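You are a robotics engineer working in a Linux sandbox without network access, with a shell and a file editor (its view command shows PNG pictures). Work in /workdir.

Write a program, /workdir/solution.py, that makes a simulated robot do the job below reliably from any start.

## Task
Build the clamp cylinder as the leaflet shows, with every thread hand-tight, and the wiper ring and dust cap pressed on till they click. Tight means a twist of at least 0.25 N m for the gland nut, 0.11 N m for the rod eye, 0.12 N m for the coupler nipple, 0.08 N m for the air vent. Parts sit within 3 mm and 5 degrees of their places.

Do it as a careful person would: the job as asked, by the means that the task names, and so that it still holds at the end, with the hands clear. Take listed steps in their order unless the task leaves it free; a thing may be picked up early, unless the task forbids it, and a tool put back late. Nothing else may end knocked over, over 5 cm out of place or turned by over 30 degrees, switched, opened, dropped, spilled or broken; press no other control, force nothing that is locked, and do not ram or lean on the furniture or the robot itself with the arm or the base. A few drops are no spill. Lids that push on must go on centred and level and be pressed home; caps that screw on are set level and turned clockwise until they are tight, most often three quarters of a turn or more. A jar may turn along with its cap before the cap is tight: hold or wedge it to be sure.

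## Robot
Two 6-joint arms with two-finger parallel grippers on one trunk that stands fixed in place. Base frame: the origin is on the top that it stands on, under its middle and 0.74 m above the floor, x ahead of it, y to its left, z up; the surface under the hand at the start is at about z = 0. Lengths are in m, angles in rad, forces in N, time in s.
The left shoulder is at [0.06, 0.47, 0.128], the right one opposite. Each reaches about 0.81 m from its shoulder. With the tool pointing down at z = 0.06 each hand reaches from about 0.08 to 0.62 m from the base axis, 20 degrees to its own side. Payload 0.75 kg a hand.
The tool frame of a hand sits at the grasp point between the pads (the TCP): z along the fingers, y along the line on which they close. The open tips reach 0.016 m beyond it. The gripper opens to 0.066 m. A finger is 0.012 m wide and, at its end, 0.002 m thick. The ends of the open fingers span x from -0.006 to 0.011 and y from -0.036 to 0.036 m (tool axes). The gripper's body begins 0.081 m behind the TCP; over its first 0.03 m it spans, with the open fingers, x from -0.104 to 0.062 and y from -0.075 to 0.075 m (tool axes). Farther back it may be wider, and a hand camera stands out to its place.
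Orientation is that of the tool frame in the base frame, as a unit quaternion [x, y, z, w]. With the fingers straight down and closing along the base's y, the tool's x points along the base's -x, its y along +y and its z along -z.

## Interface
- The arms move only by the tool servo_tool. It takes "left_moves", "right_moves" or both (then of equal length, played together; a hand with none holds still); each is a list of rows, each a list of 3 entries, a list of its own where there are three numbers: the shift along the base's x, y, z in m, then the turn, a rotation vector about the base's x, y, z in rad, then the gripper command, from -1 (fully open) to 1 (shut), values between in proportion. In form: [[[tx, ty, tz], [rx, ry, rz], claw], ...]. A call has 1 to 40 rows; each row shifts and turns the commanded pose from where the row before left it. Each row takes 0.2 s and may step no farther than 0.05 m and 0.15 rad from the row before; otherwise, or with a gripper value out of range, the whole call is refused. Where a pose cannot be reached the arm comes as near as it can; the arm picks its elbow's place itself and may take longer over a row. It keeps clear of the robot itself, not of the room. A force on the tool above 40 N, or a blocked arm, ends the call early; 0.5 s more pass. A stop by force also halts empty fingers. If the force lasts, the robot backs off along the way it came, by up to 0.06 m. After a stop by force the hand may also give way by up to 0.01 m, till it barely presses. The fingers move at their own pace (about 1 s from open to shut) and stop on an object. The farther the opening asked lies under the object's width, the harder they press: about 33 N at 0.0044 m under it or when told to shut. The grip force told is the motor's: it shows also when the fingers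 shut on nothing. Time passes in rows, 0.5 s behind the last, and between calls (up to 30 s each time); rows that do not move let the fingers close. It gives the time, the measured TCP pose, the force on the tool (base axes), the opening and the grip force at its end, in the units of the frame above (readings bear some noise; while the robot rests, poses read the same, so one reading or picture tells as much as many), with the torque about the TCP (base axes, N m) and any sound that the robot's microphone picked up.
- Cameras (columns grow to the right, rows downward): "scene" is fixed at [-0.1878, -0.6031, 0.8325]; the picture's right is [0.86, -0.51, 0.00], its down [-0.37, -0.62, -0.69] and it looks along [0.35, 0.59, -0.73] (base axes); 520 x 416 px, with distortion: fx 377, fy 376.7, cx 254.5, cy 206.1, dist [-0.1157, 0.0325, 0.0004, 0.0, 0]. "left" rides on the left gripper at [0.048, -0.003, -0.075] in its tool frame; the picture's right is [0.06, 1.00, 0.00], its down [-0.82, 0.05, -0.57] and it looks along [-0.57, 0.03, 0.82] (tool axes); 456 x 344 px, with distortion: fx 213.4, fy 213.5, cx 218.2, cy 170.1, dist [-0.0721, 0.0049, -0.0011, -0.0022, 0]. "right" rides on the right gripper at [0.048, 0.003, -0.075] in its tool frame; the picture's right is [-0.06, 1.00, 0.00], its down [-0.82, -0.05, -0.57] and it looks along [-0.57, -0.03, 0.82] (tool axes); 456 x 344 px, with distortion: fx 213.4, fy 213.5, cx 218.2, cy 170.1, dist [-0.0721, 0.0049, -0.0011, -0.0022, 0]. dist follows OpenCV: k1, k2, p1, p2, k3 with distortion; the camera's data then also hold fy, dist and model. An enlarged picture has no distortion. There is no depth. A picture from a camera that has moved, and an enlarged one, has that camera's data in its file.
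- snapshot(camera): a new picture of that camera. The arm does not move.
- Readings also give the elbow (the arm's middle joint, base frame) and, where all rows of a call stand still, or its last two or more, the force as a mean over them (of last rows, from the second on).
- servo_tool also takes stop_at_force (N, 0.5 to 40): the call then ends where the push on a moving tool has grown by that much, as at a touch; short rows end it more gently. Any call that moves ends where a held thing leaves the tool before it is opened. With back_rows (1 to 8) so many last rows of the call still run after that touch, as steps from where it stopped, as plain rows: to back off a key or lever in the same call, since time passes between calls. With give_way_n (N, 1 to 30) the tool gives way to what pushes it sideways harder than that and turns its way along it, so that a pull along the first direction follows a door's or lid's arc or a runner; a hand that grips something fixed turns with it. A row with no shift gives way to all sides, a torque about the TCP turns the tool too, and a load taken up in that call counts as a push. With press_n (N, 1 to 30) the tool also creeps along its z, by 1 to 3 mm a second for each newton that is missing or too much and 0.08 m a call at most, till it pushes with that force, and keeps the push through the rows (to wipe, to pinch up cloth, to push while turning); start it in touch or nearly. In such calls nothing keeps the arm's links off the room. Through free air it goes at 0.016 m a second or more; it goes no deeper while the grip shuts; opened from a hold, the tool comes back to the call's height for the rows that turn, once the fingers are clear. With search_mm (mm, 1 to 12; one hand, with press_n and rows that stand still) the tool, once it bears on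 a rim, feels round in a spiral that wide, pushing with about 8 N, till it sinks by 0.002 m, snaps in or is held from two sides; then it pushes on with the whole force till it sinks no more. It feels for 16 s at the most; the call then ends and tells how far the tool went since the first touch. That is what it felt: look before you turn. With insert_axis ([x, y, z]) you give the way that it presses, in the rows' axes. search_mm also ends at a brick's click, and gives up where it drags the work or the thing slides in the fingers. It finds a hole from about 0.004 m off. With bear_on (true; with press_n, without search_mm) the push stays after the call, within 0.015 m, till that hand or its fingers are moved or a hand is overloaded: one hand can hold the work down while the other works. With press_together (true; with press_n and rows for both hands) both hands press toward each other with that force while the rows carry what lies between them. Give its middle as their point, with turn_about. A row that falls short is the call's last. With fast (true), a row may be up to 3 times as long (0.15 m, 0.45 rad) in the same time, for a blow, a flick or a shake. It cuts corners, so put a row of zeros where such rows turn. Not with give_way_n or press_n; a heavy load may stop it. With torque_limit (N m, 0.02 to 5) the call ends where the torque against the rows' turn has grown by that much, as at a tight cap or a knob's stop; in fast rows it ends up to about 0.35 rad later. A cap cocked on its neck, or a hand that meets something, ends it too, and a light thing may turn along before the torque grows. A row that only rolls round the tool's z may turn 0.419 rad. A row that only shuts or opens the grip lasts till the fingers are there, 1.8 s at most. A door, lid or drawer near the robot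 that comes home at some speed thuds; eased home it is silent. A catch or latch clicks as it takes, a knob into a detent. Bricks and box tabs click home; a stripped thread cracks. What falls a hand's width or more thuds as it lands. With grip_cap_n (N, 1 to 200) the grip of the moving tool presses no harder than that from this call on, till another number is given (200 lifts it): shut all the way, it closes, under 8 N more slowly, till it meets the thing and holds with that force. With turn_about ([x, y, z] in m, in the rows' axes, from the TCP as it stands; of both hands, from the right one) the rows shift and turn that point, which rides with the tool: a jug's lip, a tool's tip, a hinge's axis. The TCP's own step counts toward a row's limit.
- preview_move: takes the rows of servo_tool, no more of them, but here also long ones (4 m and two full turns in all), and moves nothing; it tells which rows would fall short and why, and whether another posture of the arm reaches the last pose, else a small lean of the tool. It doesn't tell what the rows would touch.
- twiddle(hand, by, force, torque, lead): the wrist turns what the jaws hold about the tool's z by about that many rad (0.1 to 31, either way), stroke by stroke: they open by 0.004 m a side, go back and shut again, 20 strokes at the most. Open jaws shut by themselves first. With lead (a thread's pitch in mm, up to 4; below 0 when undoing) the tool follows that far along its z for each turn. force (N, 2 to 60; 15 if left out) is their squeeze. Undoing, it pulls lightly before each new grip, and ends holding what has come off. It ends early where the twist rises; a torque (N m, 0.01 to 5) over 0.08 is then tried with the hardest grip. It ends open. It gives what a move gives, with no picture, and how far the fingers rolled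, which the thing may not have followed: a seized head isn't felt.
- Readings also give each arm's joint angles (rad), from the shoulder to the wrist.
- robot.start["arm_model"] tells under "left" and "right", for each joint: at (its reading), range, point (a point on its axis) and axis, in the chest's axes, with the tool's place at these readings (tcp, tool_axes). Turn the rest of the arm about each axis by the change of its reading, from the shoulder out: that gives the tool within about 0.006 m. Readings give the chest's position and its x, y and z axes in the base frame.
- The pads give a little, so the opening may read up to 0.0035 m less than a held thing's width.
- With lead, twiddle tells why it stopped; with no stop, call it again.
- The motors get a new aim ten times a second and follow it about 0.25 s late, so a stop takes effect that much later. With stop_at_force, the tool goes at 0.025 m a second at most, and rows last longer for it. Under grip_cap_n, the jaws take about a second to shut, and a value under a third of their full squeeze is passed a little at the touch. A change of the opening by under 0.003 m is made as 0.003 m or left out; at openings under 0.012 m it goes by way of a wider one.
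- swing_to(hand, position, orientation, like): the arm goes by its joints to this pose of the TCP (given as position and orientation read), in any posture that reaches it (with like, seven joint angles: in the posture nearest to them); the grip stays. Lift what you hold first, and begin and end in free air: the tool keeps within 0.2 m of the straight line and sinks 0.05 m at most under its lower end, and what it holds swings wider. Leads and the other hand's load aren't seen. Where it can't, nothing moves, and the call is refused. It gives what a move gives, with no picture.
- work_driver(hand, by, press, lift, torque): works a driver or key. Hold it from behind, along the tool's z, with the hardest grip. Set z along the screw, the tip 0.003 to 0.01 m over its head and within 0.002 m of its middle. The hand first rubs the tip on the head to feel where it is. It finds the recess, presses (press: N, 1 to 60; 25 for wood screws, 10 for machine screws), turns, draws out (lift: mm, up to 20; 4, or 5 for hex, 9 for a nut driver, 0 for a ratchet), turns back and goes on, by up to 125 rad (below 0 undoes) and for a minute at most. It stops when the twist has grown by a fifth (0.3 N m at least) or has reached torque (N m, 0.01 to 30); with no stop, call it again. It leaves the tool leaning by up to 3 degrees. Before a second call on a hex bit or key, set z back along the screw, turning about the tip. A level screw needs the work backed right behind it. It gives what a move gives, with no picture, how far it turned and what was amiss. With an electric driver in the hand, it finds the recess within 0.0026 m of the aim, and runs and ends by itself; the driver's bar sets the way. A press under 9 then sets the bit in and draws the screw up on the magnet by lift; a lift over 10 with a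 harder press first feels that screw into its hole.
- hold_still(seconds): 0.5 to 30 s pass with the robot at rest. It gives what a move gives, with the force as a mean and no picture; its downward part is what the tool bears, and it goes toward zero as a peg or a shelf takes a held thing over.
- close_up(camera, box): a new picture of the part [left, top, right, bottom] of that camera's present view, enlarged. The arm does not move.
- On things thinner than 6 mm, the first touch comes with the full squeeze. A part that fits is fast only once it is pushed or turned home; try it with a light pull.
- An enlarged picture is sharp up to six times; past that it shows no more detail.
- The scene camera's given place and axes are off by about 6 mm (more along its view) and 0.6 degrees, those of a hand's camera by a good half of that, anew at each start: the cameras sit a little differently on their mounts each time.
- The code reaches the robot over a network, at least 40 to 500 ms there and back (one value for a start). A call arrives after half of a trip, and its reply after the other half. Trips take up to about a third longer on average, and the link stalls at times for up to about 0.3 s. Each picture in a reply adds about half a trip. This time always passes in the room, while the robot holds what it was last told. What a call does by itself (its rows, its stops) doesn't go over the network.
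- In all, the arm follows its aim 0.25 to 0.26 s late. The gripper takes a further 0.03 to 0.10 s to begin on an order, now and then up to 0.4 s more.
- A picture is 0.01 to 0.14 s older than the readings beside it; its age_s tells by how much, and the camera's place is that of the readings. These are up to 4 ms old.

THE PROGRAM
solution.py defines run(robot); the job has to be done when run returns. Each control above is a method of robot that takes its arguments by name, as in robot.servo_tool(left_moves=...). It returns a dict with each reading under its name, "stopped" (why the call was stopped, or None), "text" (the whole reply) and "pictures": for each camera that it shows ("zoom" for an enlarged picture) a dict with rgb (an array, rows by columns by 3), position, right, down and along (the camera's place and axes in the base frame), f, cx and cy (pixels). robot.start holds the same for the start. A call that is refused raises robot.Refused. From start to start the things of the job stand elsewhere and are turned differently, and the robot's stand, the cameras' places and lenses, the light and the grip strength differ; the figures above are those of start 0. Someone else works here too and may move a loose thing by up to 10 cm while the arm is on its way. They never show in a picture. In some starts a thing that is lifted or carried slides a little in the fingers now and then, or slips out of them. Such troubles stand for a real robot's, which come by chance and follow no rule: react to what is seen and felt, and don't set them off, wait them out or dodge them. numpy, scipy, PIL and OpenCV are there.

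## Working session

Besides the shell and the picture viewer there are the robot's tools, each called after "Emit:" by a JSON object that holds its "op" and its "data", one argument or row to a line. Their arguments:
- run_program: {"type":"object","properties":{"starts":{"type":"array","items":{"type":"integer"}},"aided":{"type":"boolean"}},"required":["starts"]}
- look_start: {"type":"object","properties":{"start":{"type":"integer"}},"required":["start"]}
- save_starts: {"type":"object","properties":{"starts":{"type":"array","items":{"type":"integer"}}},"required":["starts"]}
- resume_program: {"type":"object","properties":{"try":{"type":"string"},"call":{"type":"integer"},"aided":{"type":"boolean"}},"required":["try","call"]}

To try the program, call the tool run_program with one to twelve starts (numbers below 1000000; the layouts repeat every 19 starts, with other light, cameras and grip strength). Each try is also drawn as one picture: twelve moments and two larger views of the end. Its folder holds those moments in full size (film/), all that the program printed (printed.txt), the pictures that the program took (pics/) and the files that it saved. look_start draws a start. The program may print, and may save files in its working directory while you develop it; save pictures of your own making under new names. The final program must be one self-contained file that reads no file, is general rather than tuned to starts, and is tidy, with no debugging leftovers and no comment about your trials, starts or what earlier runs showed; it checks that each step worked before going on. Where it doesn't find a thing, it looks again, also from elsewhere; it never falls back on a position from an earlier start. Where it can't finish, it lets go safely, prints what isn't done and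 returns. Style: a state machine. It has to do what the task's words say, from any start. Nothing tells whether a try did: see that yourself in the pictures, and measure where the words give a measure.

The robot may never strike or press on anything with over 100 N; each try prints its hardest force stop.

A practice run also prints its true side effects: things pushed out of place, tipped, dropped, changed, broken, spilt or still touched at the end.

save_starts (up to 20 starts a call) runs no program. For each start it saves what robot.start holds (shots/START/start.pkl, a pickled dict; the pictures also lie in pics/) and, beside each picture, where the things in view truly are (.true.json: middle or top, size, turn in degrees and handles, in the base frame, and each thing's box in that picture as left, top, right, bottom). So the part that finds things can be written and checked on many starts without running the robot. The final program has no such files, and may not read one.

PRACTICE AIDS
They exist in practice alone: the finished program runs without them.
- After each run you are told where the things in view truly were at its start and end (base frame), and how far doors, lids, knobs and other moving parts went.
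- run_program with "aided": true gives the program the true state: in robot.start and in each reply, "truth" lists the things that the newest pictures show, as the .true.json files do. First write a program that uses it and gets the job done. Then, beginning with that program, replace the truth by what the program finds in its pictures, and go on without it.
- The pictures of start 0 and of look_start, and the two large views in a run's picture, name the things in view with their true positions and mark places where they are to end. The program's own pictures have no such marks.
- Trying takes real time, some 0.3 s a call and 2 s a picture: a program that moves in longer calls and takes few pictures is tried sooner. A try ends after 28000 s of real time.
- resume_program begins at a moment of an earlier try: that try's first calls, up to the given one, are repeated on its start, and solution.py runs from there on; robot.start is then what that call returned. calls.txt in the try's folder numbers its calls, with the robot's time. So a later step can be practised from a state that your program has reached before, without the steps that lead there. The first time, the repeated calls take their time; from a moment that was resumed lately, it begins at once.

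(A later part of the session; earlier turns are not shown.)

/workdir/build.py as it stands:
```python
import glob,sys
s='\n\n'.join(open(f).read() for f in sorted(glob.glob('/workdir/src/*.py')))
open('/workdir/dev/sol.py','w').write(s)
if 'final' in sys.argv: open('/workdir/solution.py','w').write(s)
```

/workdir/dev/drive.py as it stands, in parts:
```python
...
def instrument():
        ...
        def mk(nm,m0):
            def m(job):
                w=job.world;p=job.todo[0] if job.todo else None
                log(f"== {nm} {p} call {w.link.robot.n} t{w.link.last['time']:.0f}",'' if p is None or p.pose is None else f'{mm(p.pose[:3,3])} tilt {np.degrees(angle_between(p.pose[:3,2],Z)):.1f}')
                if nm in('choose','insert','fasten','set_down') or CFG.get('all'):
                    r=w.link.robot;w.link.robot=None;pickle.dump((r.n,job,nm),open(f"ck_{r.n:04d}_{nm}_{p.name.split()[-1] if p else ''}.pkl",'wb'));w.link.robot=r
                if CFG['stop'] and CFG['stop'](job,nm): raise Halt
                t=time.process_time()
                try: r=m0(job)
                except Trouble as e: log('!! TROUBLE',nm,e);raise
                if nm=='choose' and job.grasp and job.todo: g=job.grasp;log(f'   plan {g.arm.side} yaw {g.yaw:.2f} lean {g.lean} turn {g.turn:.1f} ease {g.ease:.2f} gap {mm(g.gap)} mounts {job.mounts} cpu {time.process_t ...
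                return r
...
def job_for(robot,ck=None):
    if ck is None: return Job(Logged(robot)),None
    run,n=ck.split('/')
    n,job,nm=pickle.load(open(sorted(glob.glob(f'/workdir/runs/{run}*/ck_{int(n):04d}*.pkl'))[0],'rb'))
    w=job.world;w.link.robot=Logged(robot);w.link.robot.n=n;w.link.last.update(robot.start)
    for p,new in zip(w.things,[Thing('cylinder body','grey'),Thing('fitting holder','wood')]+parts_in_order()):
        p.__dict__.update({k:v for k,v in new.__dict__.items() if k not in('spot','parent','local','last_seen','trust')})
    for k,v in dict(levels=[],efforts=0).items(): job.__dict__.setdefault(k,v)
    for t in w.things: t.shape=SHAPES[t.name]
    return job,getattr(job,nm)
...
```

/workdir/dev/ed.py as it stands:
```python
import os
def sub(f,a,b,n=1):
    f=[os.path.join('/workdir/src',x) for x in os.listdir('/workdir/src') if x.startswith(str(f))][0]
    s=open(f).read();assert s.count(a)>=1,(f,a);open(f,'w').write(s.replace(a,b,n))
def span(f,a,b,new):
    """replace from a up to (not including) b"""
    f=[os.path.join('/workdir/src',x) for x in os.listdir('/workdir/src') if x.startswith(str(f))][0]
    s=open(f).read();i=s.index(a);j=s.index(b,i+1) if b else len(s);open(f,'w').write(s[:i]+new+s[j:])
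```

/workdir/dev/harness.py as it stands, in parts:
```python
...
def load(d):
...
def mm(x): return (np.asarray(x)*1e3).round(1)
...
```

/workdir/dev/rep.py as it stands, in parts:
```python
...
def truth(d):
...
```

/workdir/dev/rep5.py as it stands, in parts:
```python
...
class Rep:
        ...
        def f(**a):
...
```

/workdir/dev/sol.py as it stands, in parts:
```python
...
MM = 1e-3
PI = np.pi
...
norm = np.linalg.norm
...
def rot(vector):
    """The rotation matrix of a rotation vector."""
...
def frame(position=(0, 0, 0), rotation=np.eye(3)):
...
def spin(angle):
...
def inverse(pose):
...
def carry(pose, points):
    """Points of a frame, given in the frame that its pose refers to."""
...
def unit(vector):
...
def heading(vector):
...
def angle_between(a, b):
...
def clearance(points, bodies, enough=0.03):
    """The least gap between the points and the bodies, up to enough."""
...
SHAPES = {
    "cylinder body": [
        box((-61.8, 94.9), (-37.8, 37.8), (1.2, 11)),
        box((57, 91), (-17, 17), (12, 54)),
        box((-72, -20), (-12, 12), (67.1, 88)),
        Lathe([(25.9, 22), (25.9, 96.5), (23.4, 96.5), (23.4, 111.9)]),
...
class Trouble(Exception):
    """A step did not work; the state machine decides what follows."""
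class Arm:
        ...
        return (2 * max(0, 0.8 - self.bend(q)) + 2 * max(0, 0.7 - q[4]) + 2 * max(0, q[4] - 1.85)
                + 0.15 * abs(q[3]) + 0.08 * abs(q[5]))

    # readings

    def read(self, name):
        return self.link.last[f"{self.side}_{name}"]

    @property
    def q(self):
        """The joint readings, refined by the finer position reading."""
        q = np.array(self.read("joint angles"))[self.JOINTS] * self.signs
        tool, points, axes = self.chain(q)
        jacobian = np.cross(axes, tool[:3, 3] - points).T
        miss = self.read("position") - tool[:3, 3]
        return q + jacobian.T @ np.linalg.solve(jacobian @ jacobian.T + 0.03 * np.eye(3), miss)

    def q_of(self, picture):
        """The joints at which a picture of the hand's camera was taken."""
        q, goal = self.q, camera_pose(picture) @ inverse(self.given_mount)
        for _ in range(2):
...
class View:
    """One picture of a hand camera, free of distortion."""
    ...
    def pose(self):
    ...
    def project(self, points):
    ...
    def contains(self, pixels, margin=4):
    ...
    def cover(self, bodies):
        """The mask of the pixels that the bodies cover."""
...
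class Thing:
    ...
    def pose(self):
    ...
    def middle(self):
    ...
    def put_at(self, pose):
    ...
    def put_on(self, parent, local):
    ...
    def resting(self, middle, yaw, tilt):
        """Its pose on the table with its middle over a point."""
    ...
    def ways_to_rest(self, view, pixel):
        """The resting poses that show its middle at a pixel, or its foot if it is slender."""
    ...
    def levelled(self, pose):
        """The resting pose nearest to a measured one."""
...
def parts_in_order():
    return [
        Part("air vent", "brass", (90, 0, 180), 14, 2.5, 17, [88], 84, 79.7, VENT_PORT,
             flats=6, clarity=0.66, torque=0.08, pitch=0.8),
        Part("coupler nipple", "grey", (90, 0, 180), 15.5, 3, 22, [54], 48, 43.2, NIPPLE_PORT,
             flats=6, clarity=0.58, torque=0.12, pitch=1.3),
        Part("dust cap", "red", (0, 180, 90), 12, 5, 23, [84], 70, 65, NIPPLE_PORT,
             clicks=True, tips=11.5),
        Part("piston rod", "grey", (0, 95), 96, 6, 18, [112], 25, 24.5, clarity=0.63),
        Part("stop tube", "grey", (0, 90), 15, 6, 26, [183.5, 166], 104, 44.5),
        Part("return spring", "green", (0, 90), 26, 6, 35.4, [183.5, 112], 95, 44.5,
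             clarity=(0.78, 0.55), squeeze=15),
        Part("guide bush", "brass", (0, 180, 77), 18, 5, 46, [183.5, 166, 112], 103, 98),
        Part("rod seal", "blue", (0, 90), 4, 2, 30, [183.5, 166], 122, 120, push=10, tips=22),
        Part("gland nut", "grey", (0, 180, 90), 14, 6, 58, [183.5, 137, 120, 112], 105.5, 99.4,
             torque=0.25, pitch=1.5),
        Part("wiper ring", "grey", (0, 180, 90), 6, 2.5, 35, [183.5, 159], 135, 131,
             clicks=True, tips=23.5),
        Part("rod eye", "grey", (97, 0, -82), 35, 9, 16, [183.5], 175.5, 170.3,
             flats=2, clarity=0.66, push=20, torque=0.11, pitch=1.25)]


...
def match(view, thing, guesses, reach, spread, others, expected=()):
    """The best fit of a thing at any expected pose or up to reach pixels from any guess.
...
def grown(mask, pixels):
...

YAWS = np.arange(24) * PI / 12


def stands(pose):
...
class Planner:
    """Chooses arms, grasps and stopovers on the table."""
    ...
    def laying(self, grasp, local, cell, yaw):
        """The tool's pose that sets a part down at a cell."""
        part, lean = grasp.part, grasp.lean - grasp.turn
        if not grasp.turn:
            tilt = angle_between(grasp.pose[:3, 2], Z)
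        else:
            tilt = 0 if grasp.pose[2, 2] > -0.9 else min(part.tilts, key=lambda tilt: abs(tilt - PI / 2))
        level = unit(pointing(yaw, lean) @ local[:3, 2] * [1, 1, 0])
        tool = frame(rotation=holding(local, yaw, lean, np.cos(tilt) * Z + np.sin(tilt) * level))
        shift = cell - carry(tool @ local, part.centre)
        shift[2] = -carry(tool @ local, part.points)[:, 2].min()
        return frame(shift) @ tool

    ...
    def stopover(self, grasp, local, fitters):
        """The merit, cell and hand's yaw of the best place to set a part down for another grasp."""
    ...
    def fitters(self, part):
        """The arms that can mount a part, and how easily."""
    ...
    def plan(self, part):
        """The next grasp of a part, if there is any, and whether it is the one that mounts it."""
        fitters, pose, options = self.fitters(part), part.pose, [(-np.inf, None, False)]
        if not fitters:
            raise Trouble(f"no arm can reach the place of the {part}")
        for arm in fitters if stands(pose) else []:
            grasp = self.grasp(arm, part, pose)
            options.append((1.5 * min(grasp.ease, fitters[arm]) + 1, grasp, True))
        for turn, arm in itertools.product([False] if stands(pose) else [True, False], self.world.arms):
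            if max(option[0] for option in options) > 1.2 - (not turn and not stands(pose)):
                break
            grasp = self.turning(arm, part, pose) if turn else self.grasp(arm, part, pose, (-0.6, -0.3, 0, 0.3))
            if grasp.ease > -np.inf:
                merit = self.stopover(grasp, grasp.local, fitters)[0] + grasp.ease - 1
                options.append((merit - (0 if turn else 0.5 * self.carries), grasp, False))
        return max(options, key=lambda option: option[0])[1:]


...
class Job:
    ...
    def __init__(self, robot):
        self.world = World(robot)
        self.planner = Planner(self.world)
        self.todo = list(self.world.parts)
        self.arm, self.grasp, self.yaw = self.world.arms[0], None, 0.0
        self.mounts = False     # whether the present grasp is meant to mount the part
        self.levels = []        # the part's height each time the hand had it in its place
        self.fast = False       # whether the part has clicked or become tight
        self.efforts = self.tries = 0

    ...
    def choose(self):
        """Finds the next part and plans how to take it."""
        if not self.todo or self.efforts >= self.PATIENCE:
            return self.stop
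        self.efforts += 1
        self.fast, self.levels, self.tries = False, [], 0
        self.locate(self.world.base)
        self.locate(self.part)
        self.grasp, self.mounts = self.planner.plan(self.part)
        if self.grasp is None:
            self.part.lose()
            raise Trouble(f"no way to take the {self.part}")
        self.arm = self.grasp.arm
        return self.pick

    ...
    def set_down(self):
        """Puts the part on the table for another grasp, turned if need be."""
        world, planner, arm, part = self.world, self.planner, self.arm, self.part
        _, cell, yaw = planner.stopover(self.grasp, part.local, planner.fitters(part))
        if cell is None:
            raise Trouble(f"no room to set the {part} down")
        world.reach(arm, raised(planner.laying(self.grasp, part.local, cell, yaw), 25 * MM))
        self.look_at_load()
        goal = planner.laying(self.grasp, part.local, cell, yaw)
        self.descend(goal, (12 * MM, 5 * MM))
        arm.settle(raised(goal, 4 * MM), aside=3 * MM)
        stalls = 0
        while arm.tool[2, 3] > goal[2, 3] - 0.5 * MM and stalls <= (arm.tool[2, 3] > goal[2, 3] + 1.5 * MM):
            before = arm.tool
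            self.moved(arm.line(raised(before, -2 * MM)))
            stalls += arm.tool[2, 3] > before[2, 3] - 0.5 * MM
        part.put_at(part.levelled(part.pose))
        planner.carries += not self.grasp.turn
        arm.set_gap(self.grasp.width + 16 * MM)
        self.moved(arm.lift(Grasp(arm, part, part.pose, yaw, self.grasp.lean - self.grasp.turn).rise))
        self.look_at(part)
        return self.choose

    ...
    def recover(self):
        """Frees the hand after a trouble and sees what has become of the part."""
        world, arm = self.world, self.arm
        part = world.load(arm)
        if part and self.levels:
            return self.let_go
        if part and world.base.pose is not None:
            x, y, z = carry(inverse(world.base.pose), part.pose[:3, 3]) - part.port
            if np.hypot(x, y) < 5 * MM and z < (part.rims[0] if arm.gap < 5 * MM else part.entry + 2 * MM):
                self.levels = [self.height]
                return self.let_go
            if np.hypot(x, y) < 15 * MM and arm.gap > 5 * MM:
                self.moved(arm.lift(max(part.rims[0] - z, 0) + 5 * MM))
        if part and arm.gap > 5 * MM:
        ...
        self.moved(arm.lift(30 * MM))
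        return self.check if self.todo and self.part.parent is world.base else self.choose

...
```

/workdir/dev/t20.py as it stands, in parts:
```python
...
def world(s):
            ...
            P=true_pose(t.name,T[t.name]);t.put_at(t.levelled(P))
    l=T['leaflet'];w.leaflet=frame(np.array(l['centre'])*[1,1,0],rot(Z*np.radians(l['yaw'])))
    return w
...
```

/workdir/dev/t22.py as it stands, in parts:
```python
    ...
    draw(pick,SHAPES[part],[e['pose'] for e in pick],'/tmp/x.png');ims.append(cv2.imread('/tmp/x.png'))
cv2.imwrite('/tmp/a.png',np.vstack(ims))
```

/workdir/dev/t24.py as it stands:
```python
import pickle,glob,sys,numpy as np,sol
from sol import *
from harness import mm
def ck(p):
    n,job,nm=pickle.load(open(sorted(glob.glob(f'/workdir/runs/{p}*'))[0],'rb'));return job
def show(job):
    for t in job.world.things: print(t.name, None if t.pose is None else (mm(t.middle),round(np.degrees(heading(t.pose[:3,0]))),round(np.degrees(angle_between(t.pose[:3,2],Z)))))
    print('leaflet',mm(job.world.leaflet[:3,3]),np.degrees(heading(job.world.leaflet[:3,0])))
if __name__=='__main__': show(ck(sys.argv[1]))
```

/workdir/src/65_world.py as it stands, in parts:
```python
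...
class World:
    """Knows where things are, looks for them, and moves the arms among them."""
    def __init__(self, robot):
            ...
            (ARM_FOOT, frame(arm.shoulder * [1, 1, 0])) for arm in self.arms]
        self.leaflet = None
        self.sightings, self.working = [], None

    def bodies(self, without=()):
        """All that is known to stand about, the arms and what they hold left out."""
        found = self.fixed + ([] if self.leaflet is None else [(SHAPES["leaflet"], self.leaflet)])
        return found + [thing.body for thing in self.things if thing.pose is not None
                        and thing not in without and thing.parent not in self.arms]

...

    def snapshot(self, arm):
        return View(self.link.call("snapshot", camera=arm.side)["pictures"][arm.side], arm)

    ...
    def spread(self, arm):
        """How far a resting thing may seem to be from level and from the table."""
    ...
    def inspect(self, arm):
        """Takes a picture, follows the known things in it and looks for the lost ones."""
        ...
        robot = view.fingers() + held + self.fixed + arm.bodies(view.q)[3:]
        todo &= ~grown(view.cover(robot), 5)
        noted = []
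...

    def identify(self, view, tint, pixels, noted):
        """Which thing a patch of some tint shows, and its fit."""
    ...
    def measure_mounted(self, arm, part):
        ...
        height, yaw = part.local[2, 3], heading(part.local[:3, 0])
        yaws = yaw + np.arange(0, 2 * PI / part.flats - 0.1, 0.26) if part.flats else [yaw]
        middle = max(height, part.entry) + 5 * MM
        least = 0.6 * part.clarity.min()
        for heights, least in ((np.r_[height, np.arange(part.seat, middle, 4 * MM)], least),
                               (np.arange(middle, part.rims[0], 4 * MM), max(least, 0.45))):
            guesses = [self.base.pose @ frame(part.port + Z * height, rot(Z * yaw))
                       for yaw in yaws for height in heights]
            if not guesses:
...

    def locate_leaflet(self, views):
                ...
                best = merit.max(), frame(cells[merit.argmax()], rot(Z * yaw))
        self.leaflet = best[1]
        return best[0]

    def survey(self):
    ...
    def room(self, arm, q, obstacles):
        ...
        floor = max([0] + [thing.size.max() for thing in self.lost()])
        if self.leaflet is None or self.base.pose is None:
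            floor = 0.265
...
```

View /tmp/b.png

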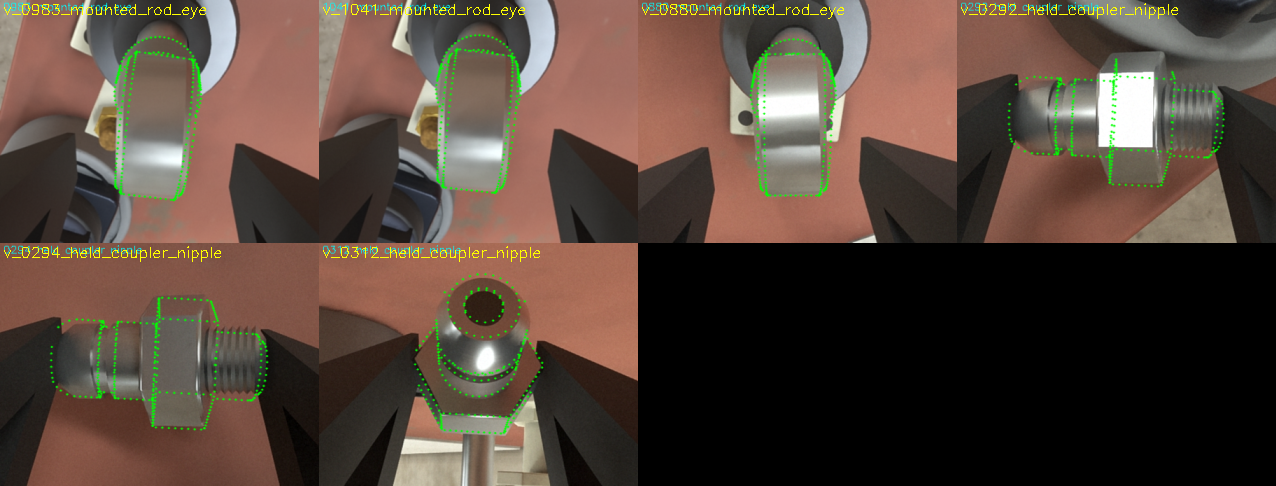

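```bash
cd /workdir/dev; cat rep5.py; cat > t34.py <<'E'
# refit a lying part in logged close-ups with several tilts
import sys,pickle,glob
from t24 import *
from harness import load
def views(run,calls,side):
    L=load('/workdir/runs/'+run);job=ck(run+'/ck_%04d'%max(int(p.split('ck_')[1][:4]) for p in glob.glob(f'/workdir/runs/{run}/ck_*') if int(p.split('ck_')[1][:4])<=calls[0]));w=job.world
    arm=w.arms[side=='right']
    for n,nm,a,r in L:
        w.link.last.update(r)
        if n in calls: yield n,w,View(list(r['pictures'].values())[0],arm)
if __name__=='__main__':
  for n,w,v in views('052_start75',[285,304,306],'left'):
    p=w.parts[1];px=v.middle*0+v.size/2
    for t in (90,102.6):
        p.tilts=np.radians([t]);f=match(v,p,p.ways_to_rest(v,px),60,w.spread(v.arm),[])
        print(n,t,round(f.quality,2),round(f.score,2),mm(carry(f.pose,p.centre)),np.degrees(angle_between(f.pose[:3,2],Z)).round(1))
E
python3 t34.py; grep -E "FUMBLE|TROUBLE|^==|plan |zoom.*nipple q(0.[5-9]|1)" ../runs/052_start79/dbg.txt | cut -c1-150 | tail -90
```

```text
"""offline: replay logged replies from checkpoints: rep5.py RUN CK[:ncalls] ..."""
import sys,os;sys.path.insert(0,'/workdir/dev')
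import drive as D,harness,sol
from harness import load
run=sys.argv[1];L={e[0]:e for e in load('/workdir/runs/'+run)}
class End(Exception): pass
class Rep:
    class Refused(Exception): pass
    def __init__(s,n,last): s.n,s.last,s.start=n,last,{}
    def __getattr__(s,name):
        def f(**a):
            s.n+=1
            if s.n>s.last or s.n not in L or L[s.n][1]!=name: raise End
            return L[s.n][3]
        return f
os.makedirs('/tmp/rep5',exist_ok=True);os.chdir('/tmp/rep5');harness._log=sys.stdout
D.instrument()
for a in sys.argv[2:]:
    n,k=(list(map(int,a.split(':')))+[3])[:2]
    job,state=D.job_for(Rep(n,n+k),f'{run}/{n}')
    try: job.run(state)
    except End: pass
285 90 0.59 0.17 [-36.   45.9  11.2] 90.1
285 102.6 1.01 0.48 [-36.7  45.1  12.3] 102.6
304 90 0.62 0.23 [ -5.5 170.2  11.6] 89.9
304 102.6 0.97 0.39 [ -9.5 175.7  11.7] 102.8
306 90 0.73 0.29 [ -7.1 172.5  11.3] 89.9
306 102.6 1.09 0.66 [ -9.9 176.6  10.1] 102.6
== check air vent call 202 t377 [100.   29.3  81.1] tilt 1.1
== regrip air vent call 205 t380 [100.1  29.2  81.1] tilt 0.6
== fasten air vent call 212 t389 [100.   29.2  81.1] tilt 0.6
== screw air vent call 212 t389 [100.   29.2  81.1] tilt 0.6
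== let_go air vent call 214 t401 [100.1  29.3  80.6] tilt 0.8
== check air vent call 216 t404 [100.2  29.4  80.6] tilt 0.8
== regrip air vent call 219 t406 [99.3 30.7 80.5] tilt 0.6
== fasten air vent call 229 t419 [99.2 30.7 80.5] tilt 0.6
== screw air vent call 229 t419 [99.2 30.7 80.5] tilt 0.6
== align air vent call 234 t438 [100.2  28.3  80.4] tilt 1.4
== let_go air vent call 234 t438 [100.2  28.3  80.4] tilt 1.4
== check air vent call 236 t442 [99.5 30.9 80.4] tilt 1.4
== choose coupler nipple call 238 t442 [ 115.3 -298.8   11. ] tilt 90.0
   plan right yaw 0.97 lean 0 turn 0.0 ease -0.05 gap 45.4 mounts False cpu 2.3
== pick coupler nipple call 238 t442 [ 115.3 -298.8   11. ] tilt 90.0
   zoom 240 coupler nipple q0.97 e0.44 n319 [ 105.5 -313.3   12.2] 
== set_down coupler nipple call 246 t459 [ 117.5 -299.    49.4] tilt 92.3
   zoom 257 coupler nipple q0.97 e0.44 n321 [247.5 -20.7  11.6] 
== choose coupler nipple call 257 t482 [230.  -30.7  11. ] tilt 90.0
   plan left yaw -2.63 lean 0.87 turn 1.6 ease 0.70 gap 45.4 mounts False cpu 0.4
== pick coupler nipple call 257 t482 [230.  -30.7  11. ] tilt 90.0
   zoom 260 coupler nipple q1.08 e0.79 n250 [249.  -17.5  11.6] 
== set_down coupler nipple call 267 t507 [230.8 -27.3  52.1] tilt 90.3
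FUMBLE coupler nipple row 20 of 41 [123.8 148.9 276.8] rel [ 62.2   0.7 276.8]
!! TROUBLE set_down fumbled
== recover coupler nipple call 270 t517 [105.7 144.1 270.7] tilt 73.1
== choose coupler nipple call 272 t520 
   zoom 285 coupler nipple q0.80 e0.28 n73 [239.7 108.2  11.1] 
   zoom 291 coupler nipple q0.60 e0.20 n82 [251.9 196.4  11. ] 
   zoom 324 coupler nipple q0.57 e0.37 n44 [162.8  77.9  11. ] 
   zoom 347 coupler nipple q0.88 e0.28 n42 [241.8 109.1  10.9] 
   zoom 350 coupler nipple q0.83 e0.26 n52 [243.8 107.6  10.9] 
!! TROUBLE choose the coupler nipple is nowhere to be seen
== recover coupler nipple call 353 t697 [127.5 161.5  48. ] tilt 0.0
== check coupler nipple call 355 t702 [127.5 161.5  48. ] tilt 0.0
!! TROUBLE check the coupler nipple is not in its place
== recover coupler nipple call 360 t714 
== choose coupler nipple call 362 t721 
   zoom 370 coupler nipple q1.10 e0.57 n34 [294.4  49.9  20. ] 
   zoom 377 coupler nipple q0.73 e0.27 n57 [241.8 109.5  10.9] 
   zoom 386 coupler nipple q0.54 e0.26 n36 [218.1 122.7  11. ] 
   zoom 398 coupler nipple q0.78 e0.27 n23 [114.6 -86.9  11. ] 
   zoom 399 coupler nipple q0.59 e0.56 n19 [170.1  81.9  11. ] 
   zoom 404 coupler nipple q0.55 e0.40 n17 [273.5 150.2  20. ] 
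   zoom 426 coupler nipple q0.81 e0.33 n46 [243.  111.8  11. ] 
!! TROUBLE choose the coupler nipple is nowhere to be seen
== recover coupler nipple call 432 t888 [127.4 162.   48. ] tilt 0.0
== check coupler nipple call 434 t894 [127.4 162.   48. ] tilt 0.0
!! TROUBLE check the coupler nipple is not in its place
== recover coupler nipple call 439 t905 
== choose coupler nipple call 441 t912 
   zoom 449 coupler nipple q0.97 e0.41 n30 [303.9  36.5  11. ] 
   zoom 456 coupler nipple q0.54 e0.31 n48 [243.8 111.3  10.7] 
   zoom 466 coupler nipple q0.55 e0.28 n33 [218.7 123.4  11. ] 
   zoom 480 coupler nipple q0.69 e0.38 n51 [243.5 110.1  11.1] 
   zoom 504 coupler nipple q0.94 e0.48 n36 [250.  167.5  19.9] 
   zoom 505 coupler nipple q0.95 e0.31 n53 [243.6 108.5  11.1] 
   zoom 511 coupler nipple q0.81 e0.37 n11 [133.4 -52.2  11. ] 
   zoom 512 coupler nipple q0.98 e0.50 n72 [246.2 190.8  20.1] 
   plan left yaw 3.53 lean 0.87 turn 1.6 ease 0.12 gap 42.0 mounts False cpu 47.7
== pick coupler nipple call 512 t1070 [246.2 190.8  40. ] tilt 180.0
!! TROUBLE pick the coupler nipple is not where it was
== recover coupler nipple call 515 t1092 
== choose coupler nipple call 517 t1096 
   zoom 520 coupler nipple q1.03 e0.40 n54 [245.  110.4  11. ] 
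   zoom 525 coupler nipple q0.95 e0.51 n31 [180.5  97.6  20. ] 
   zoom 532 coupler nipple q1.00 e0.39 n62 [243.6 108.2  11. ] 
   zoom 535 coupler nipple q0.90 e0.40 n74 [246.3 191.3  20. ] 
   zoom 539 coupler nipple q1.11 e0.57 n13 [244.1  79.5  20. ] 
   zoom 542 coupler nipple q0.59 e0.41 n17 [217.7 125.6  20. ] 
   zoom 543 coupler nipple q0.81 e0.31 n125 [248.5 189.2  20.1] 
   zoom 546 coupler nipple q0.67 e0.23 n105 [248.9 191.2  20. ] 
   zoom 551 coupler nipple q1.12 e0.52 n169 [360.4 438.   11.2] 
   plan left yaw 3.38 lean 0 turn 0.0 ease -1.41 gap 50.0 mounts False cpu 25.4
== pick coupler nipple call 551 t1186 [355.6 457.5  11. ] tilt 90.0
   zoom 554 coupler nipple q1.08 e0.44 n322 [362.3 437.9  11.5] 
== set_down coupler nipple call 560 t1210 [357.3 456.8  49. ] tilt 91.3
FUMBLE coupler nipple row 23 of 26 [277.5 281.9  82.9] rel [ 222.5 -121.4   82.9]
!! TROUBLE set_down fumbled
== recover coupler nipple call 563 t1222 [265.2 264.5  82.8] tilt 90.0
== choose coupler nipple call 565 t1226 
   zoom 568 coupler nipple q0.97 e0.40 n193 [278.4 283.6  10.6] 
   plan left yaw -2.10 lean 0.87 turn 1.6 ease 0.59 gap 45.4 mounts False cpu 3.9
== pick coupler nipple call 568 t1230 [268.2 266.4  11. ] tilt 90.0
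   zoom 570 coupler nipple q1.16 e0.78 n261 [279.5 284.2  10.6] 
== set_down coupler nipple call 576 t1246 [270.2 266.7  47.2] tilt 89.9
   zoom 586 coupler nipple q1.43 e0.75 n240 [ 19.9 190.6  21.3] 
== choose coupler nipple call 586 t1264 [ 19.9 190.7   0. ] tilt 0.0
   plan left yaw -2.10 lean 0.87 turn 1.6 ease -inf gap 66.0 mounts False cpu 0.0
== stop coupler nipple call 586 t1264 [ 19.9 190.7   0. ] tilt 0.0
```

```bash
cd /workdir/dev; cat > t35.py <<'E'
# where does a point show in the snapshots of a range of calls?  t35.py RUN A B x y z
from t34 import *
run=sys.argv[1];A,B=map(int,sys.argv[2:4]);P=np.array(list(map(float,sys.argv[4:7])))*MM
L=load('/workdir/runs/'+run);job=ck(run+'/ck_%04d'%A);w=job.world;T=[]
for n,nm,a,r in L:
    w.link.last.update(r)
    if A<n<=B and nm=='snapshot':
        arm=w.arms[a['camera']=='right'];v=View(r['pictures'][a['camera']],arm);px=v.project(P)
        if v.contains(px,0):
            print(n,a,px.round(),unit(v.pose[:3,3]-P)[2].round(2))
            im=v.rgb[:,:,::-1].copy();cv2.circle(im,tuple(px.astype(int)),20,(0,255,0),1);cv2.putText(im,str(n),(4,20),0,.7,(0,255,255),2);T.append(im)
T+=[0*T[0]]*(-len(T)%3)
cv2.imwrite('/tmp/a.png',np.vstack([np.hstack(T[i:i+3]) for i in range(0,len(T),3)][:3]))
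E
python3 t35.py 052_start79 272 551 360 438 11
```

```text
279 {'camera': 'left'} [250. 261.] 0.77
284 {'camera': 'right'} [  5. 132.] 0.54
297 {'camera': 'left'} [362. 264.] 0.65
302 {'camera': 'left'} [87. 48.] 0.86
305 {'camera': 'left'} [ 67. 162.] 0.81
318 {'camera': 'left'} [154. 113.] 0.9
320 {'camera': 'left'} [129. 126.] 0.93
322 {'camera': 'left'} [53. 76.] 0.81
364 {'camera': 'left'} [396. 193.] 0.71
367 {'camera': 'left'} [240. 299.] 0.69
385 {'camera': 'left'} [ 25. 173.] 0.72
388 {'camera': 'left'} [291. 103.] 0.91
390 {'camera': 'left'} [251. 220.] 0.87
393 {'camera': 'left'} [296. 194.] 0.87
395 {'camera': 'left'} [197.  77.] 0.99
397 {'camera': 'left'} [51. 75.] 0.82
401 {'camera': 'left'} [130. 125.] 0.93
443 {'camera': 'left'} [394. 194.] 0.71
446 {'camera': 'left'} [242. 299.] 0.69
465 {'camera': 'left'} [ 24. 172.] 0.72
468 {'camera': 'left'} [198.  79.] 0.99
470 {'camera': 'left'} [293. 104.] 0.91
472 {'camera': 'left'} [250. 221.] 0.87
475 {'camera': 'left'} [361. 267.] 0.65
477 {'camera': 'left'} [362.   1.] 0.88
483 {'camera': 'left'} [297.   9.] 0.96
510 {'camera': 'right'} [121. 185.] 0.53
522 {'camera': 'left'} [426.  66.] 0.75
524 {'camera': 'left'} [247. 255.] 0.79
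534 {'camera': 'right'} [124. 185.] 0.52
541 {'camera': 'left'} [ 23. 172.] 0.72
545 {'camera': 'left'} [177.  56.] 0.96
550 {'camera': 'left'} [151. 260.] 0.76
```

View /tmp/a.png

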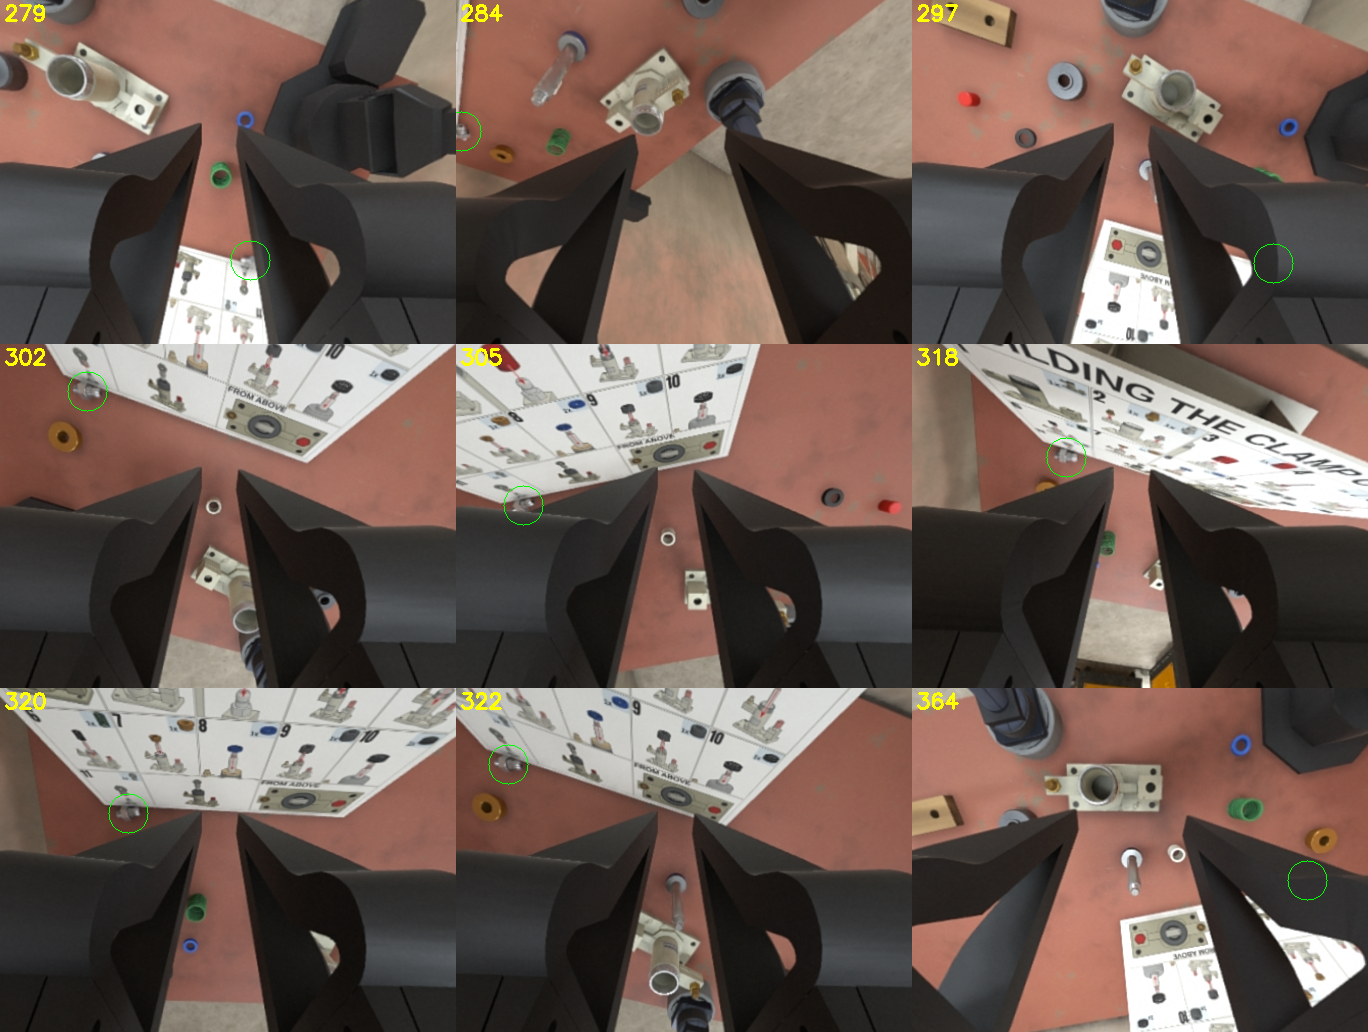

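```bash
cd /workdir/dev; cat > t36.py <<'E'
from t24 import *
from lab import truth
for d in sorted(glob.glob('/workdir/runs/05[12]*')+glob.glob('/workdir/runs/049*')):
    s=int(d.split('start')[1]);job=pickle.load(open(sorted(glob.glob(d+'/ck_*'))[0],'rb'))[1];w=job.world
    T=truth(s%19);l=T['leaflet'];P=frame(np.array(l['centre'])*[1,1,0],rot(Z*np.radians(l['yaw'])))
    # gauge: align on things
    A=np.array([t.middle[:2] for t in w.things if t.pose is not None and t.name in T]);B=np.array([T[t.name]['centre'][:2] for t in w.things if t.pose is not None and t.name in T])
    a=(A-A.mean(0))@[1,1j];b=(B-B.mean(0))@[1,1j];ang=np.angle((b*a.conj()).sum())
    G=frame(np.r_[B.mean(0),0])@spin(ang)@frame(-np.r_[A.mean(0),0])
    E=inverse(P)@G@w.leaflet
    print(s,mm(carry(E,[[-.21,-.096,0],[.21,-.096,0]])-[[-.21,-.096,0],[.21,-.096,0]])[:,:2].ravel(),np.degrees(heading(E[:3,0])).round(1))
E
python3 t36.py
```

```text
38 [-1.6 -3.3 -1.7  2.8] 0.8
39 [ 1.   4.6  1.  -1.8] -0.9
40 [-0.6 -1.4 -0.6  2.2] 0.5
43 [ 1.2  5.7  1.1 -2.1] -1.1
44 [-4.   2.7 -4.  -1.8] -0.6
45 [-1.3 -1.4 -1.3 -1.1] 0.0
46 [ 1.6 -2.5  1.6 -0.1] 0.3
50 [-0.7  1.2 -0.7 -0.4] -0.2
61 [-2.1 -1.6 -2.1  1.7] 0.5
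62 [-8.3  4.7 -8.3 -2.9] -1.0
65 [ 3.6 -2.5  3.6 -0.5] 0.3
68 [-4.9  2.  -4.9 -2.1] -0.6
70 [ 0.1  2.6  0.1 -1.3] -0.5
71 [-1.4  0.4 -1.5  4. ] 0.5
72 [3.2 5.8 3.2 2. ] -0.5
73 [-3.3  2.6 -3.3 -5.3] -1.1
74 [ 1.4 -0.5  1.4  0.5] 0.1
75 [ 0.1 -3.8  0.1  1.7] 0.7
79 [-2.5  2.5 -2.5 -4.6] -1.0
85 [-0.9 -3.2 -0.9 -3. ] 0.0
86 [-2.5  3.3 -2.5  3.3] 0.0
89 [-0.5  2.5 -0.5 -1.1] -0.5
```

```bash
cd /workdir/dev; python3 - <<'E'
from ed import *
sub(60,'"grey", (90, 0, 180), 15.5','"grey", (90, 102.6, 0, 180), 15.5')
# leaflet as a list of bodies
sub(65,'self.leaflet = None\n','self.leaflet = []       # its body, once it is found\n')
sub(65,'''        found = self.fixed + ([] if self.leaflet is None else [(SHAPES["leaflet"], self.leaflet)])
        return found + [thing.body for thing in self.things if thing.pose is not None
                        and thing not in without and thing.parent not in self.arms]''','''        return self.fixed + self.leaflet + [thing.body for thing in self.things if thing.pose is not None
                                            and thing not in without and thing.parent not in self.arms]''')
sub(65,'todo &= ~grown(view.cover(robot), 5)','todo &= ~grown(view.cover(robot), 5) & ~grown(view.cover(self.leaflet), 2)')
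sub(65,'''        self.leaflet = best[1]
        return best[0]
''','''        self.leaflet = [(SHAPES["leaflet"], best[1])]
''')
sub(65,'if self.leaflet is None or','if not self.leaflet or')
sub(65,'''        yaws = yaw + np.arange(0, 2 * PI / part.flats - 0.1, 0.26) if part.flats else [yaw]
''','''        turns = sorted(np.arange(-PI, PI, PI / 24), key=abs)[:48 // part.flats if part.flats else 1]
''')
sub(65,'least = 0.6 * part.clarity.min()','least = 0.55 * part.clarity.min()')
sub(65,'''rot(Z * yaw))
                       for yaw in yaws for height in heights]''','''rot(Z * (yaw + turn)))
                       for turn in turns for height in heights]''')
sub(70,'''        if not grasp.turn:
            tilt = angle_between(grasp.pose[:3, 2], Z)
''','''        if not grasp.turn:      # as it was, or at a better tilt near that
            tilt = next(tilt for tilt in abs(part.tilts) if abs(tilt - angle_between(grasp.pose[:3, 2], Z)) < 0.24)
''')
sub(70,'''        """The next grasp of a part, if there is any, and whether it is the one that mounts it."""
''','''        """The next grasp for a part, if there is any, and whether it is the one that mounts it."""
''')
sub(70,'''        return max(options, key=lambda option: option[0])[1:]''','''        _, grasp, mounts = max(options, key=lambda option: option[0])
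        return grasp or self.clearing(part), mounts

    def clearing(self, part):
        """A grasp of the nearest loose part that may be in the hand's way."""
        loose = [other for other in self.world.parts if other.spot and other is not part]
        for other in sorted(loose, key=lambda other: norm(other.middle - part.middle)):
            if norm((other.middle - part.middle)[:2]) < 45 * MM + other.size.max():
                grasp = max((self.grasp(arm, other, other.pose, LEANS) for arm in self.world.arms),
                            key=lambda grasp: grasp.ease)
                if grasp.ease > -np.inf:
                    return grasp
        return None''')
sub(70,'self.grasp(arm, part, pose, (-0.6, -0.3, 0, 0.3))','self.grasp(arm, part, pose, LEANS)')
sub(70,'YAWS = np.arange(24) * PI / 12\n','YAWS = np.arange(24) * PI / 12\nLEANS = (-0.6, -0.3, 0, 0.3)\n')
sub(80,'''        self.arm, self.grasp, self.yaw = self.world.arms[0], None, 0.0
''','''        self.arm, self.part, self.grasp, self.yaw = self.world.arms[0], self.todo[0], None, 0.0
''')
sub(80,'''    @property
    def part(self):
        return self.todo[0]

''','')
sub(80,'''        self.fast, self.levels, self.tries = False, [], 0
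''','''        self.part, self.fast, self.levels, self.tries = self.todo[0], False, [], 0
''')
sub(80,'''        self.arm = self.grasp.arm
''','''        self.arm, self.part = self.grasp.arm, self.grasp.part
''')
sub(80,'''        if cell is None:
            raise Trouble(f"no room to set the {part} down")
''','''        if cell is None:        # it goes back where it was
            planner.failed.append(self.grasp.tool)
            self.grasp.turn, cell, yaw = 0.0, carry(self.grasp.pose, part.centre), self.grasp.yaw
''')
sub(80,'return self.check if self.todo and self.part.parent is world.base else self.choose','return self.check if self.part in self.todo and self.part.parent is world.base else self.choose')
E
sed -i 's/    for t in w.things: t.shape=SHAPES\[t.name\]/    for t in w.things: t.shape=SHAPES[t.name]\n    upgrade(job)/' drive.py
cat >> drive.py <<'E'
def upgrade(job):
    w=job.world
    if isinstance(w.leaflet,np.ndarray): w.leaflet=[(SHAPES['leaflet'],w.leaflet)]
    if 'part' not in job.__dict__ and job.todo: job.part=job.todo[0]
E
sed -i 's/w=job.world;p=job.todo\[0\] if job.todo else None/w=job.world;p=job.todo[0] if job.todo and nm=="choose" else job.part/' drive.py
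sed -i "s/w.leaflet=frame(np.array(l\['centre'\])\*\[1,1,0\],rot(Z\*np.radians(l\['yaw'\])))/w.leaflet=[(SHAPES['leaflet'],frame(np.array(l['centre'])*[1,1,0],rot(Z*np.radians(l['yaw']))))]/" t20.py
python3 - <<'E'
s=open('t24.py').read()
s=s.replace("'rb'));return job","'rb'))\n    from drive import upgrade;upgrade(job)\n    for p,new in zip(job.world.parts,parts_in_order()): p.__dict__.update({k:v for k,v in new.__dict__.items() if k not in('spot','parent','local','last_seen','trust')})\n    return job").replace("job.world.leaflet[","job.world.leaflet[0][1][")
open('t24.py','w').write(s)
E
cd ..; python3 build.py; cd dev; cat > t37.py <<'E'
# offline: which blobs would inspect offer in logged snapshots?  t37.py RUN A B x y z
from t34 import *
run=sys.argv[1];A,B=map(int,sys.argv[2:4]);P=np.array(list(map(float,sys.argv[4:7])))*MM
L=load('/workdir/runs/'+run);job=ck(run+'/ck_%04d'%A);w=job.world
class Z_(Exception): pass
for n,nm,a,r in L:
    w.link.last.update(r)
    if A<n<=B and nm=='snapshot':
        arm=w.arms[a['camera']=='right'];v=View(r['pictures'][a['camera']],arm);w.snapshot=lambda arm:v;out=[]
        def ident(view,tint,pixels,noted):
            def cu(arm,pts,m): out.append((tint,len(pixels),mm(pts.mean(0))[:2].round()));raise Z_
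            w.close_up=cu
            try: return World.identify(w,view,tint,pixels,noted)
            except Z_: return None,None
        w.identify=ident;w.inspect(arm)
        print(n,'IN ' if v.contains(v.project(P),0) else '   ',[('*' if norm(o[2]-P[:2]*1e3)<30 else '',)+o[1:] for o in out])
E
python3 t37.py 052_start79 272 353 360 438 11
```

```text
274     []
276     [('', 204, array([245.,  63.])), ('', 37, array([570., -16.]))]
279 IN  [('', 357, array([141., -61.])), ('', 224, array([295., -21.]))]
284 IN  [('', 525, array([243., 106.]))]
287     [('', 73, array([250., 140.]))]
290     [('', 126, array([273., 171.])), ('', 106, array([232., 114.]))]
297 IN  [('', 140, array([ 356., -259.])), ('', 51, array([180., 403.]))]
302 IN  [('', 666, array([540., -31.])), ('*', 172, array([356., 436.])), ('', 89, array([49., 82.]))]
305 IN  [('', 741, array([ 171., -197.])), ('', 249, array([490.,  11.])), ('', 218, array([130., 178.]))]
309     [('', 321, array([225.,  43.])), ('', 81, array([559., -44.])), ('', 78, array([ 251., -106.]))]
313     [('*', 110, array([364., 435.]))]
315     [('', 883, array([496., -54.])), ('', 81, array([523.,  -6.]))]
318 IN  [('', 592, array([429., 543.])), ('*', 146, array([363., 439.]))]
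320 IN  [('', 442, array([473., -38.])), ('', 196, array([453., 544.])), ('*', 133, array([359., 437.]))]
322 IN  [('', 784, array([556., -22.])), ('', 230, array([194., 462.])), ('*', 182, array([358., 435.])), ('', 201, array([188.,  88.]))]
327     [('', 70, array([102., 310.]))]
331     [('', 288, array([265., 151.]))]
334     [('', 314, array([95., 39.])), ('', 152, array([ 191., -589.]))]
337     [('', 84, array([250., 142.]))]
340     []
343     []
345     [('', 732, array([250., 196.])), ('', 561, array([243., 105.]))]
349     [('', 787, array([250., 184.])), ('', 548, array([244., 105.]))]
352     [('', 175, array([253., 107.])), ('', 361, array([221., 196.]))]
```

```bash
cd /workdir/dev; cat > t38.py <<'E'
# offline: parts that rolled till they touch something: is there a plan?
from t20 import *
from harness import mm
seed=int(sys.argv[1]);rng=np.random.default_rng(seed);W={}
def setup(s,k):
    w=world(s)
    for p in w.parts[:k]: p.put_on(w.base,frame(p.port+Z*p.seat))
    return w
t0=time.time()
while time.time()-t0<float(sys.argv[2]):
    s=int(rng.integers(19));k=int(rng.choice([0,0,0,1,1,1,2,3,4,5,6,7,8,9,10,10]));w=setup(s,k);p=w.parts[k]
    if any(t.pose is None for t in w.things): continue
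    pl=Planner(w);obs=w.bodies([p])+[WALLS];a=p.middle+(w.base.middle-p.middle)*rng.random()
    lying=[t for t in p.tilts if abs(np.sin(t))>.1];tilt=rng.choice(lying) if rng.random()<.7 else rng.choice(p.tilts)
    yaw=rng.random()*2*PI;d=rot(Z*(yaw+rng.normal()*.3))@X*rng.choice([-1,1]);touch=None
    if clearance(carry(p.resting(a,yaw,tilt),p.points),obs)<MM: continue
    for i in range(int(rng.exponential(.12)/.002)):
        P=carry(p.resting(a+d*.002,yaw,tilt),p.points)
        if clearance(P,obs)<0:
            touch=[getattr(t,'name') for t in w.things if t is not p and clearance(P,[t.body])<0] or ['leaflet' if clearance(P,w.leaflet)<0 else 'wall' if clearance(P,[WALLS])<0 else 'robot'];break
        a=a+d*.002
    if a[0]<-.06: continue
    p.put_at(p.resting(a,yaw,tilt));o=f'{s} {p.name} tilt {np.degrees(tilt):.0f} yaw {yaw:.2f} at {mm(a)[:2]} rel {mm(carry(inverse(w.base.pose),a))[:2]} {touch} :';t1=time.time();res='LOOP'
    for it in range(7):
        g,m=pl.plan(p)
        if g is None: res='NOPLAN';break
        o+=' '+g.arm.side[0].upper()+('t' if g.turn else 'l' if g.lean else 'e' if abs(g.local[1,2])>.5 else '')+'%.1f'%g.ease+('' if g.part is p else f'[{g.part}]')
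        if m: res='ok';break
        q=g.part;me,cell,y=pl.stopover(g,g.local,pl.fitters(q))
        if cell is None: res='NOCELL';break
        pl.carries+=not g.turn;q.put_at(q.levelled(pl.laying(g,g.local,cell,y)@g.local))
    print(res,o,'%.0fs'%(time.time()-t1),flush=True)
E
(python3 t38.py 1 500 > /tmp/a.txt 2>&1 & python3 t38.py 2 500 > /tmp/b.txt 2>&1; wait); cat /tmp/a.txt /tmp/b.txt | cut -d' ' -f1 | sort | uniq -c;  cat /tmp/a.txt /tmp/b.txt | grep -c None; cat /tmp/a.txt /tmp/b.txt | grep -v "^ok"; cat /tmp/a.txt /tmp/b.txt | grep "^ok" | grep -E "[0-9]\[" | head -20
```

```text
      1 LOOP
      4 NOPLAN
    110 ok
75
NOPLAN 3 coupler nipple tilt 90 yaw 4.04 at [ 104.9 -152.9] rel [-238.6  -33.2] ['fitting holder'] : R1.0[gland nut] 2s
NOPLAN 1 coupler nipple tilt 103 yaw 2.01 at [ 386.8 -113.3] rel [33.9 55.2] ['cylinder body'] : 1s
NOPLAN 5 rod eye tilt 97 yaw 2.09 at [58.1 75.9] rel [-75.4 -45.6] ['cylinder body'] : 0s
NOPLAN 11 dust cap tilt 90 yaw 5.18 at [ 114.6 -362.1] rel [  -6.6 -248.2] ['robot'] : 0s
LOOP 15 guide bush tilt 180 yaw 2.17 at [248.5 198.9] rel [ -70.1 -219.3] None : L1.0 L1.0 L1.0 L1.0 L1.0 L1.0 L1.0 467s
ok 3 air vent tilt 90 yaw 2.74 at [169.   87.6] rel [  9.7 -50.2] ['cylinder body'] : L1.0[piston rod] Ll-1.2 Rt0.6 R1.0 7s
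ok 18 coupler nipple tilt 103 yaw 3.74 at [120.3  22.7] rel [-133.    33.8] ['piston rod'] : L0.9[piston rod] R-0.2 Rt0.7 R1.0 7s
```

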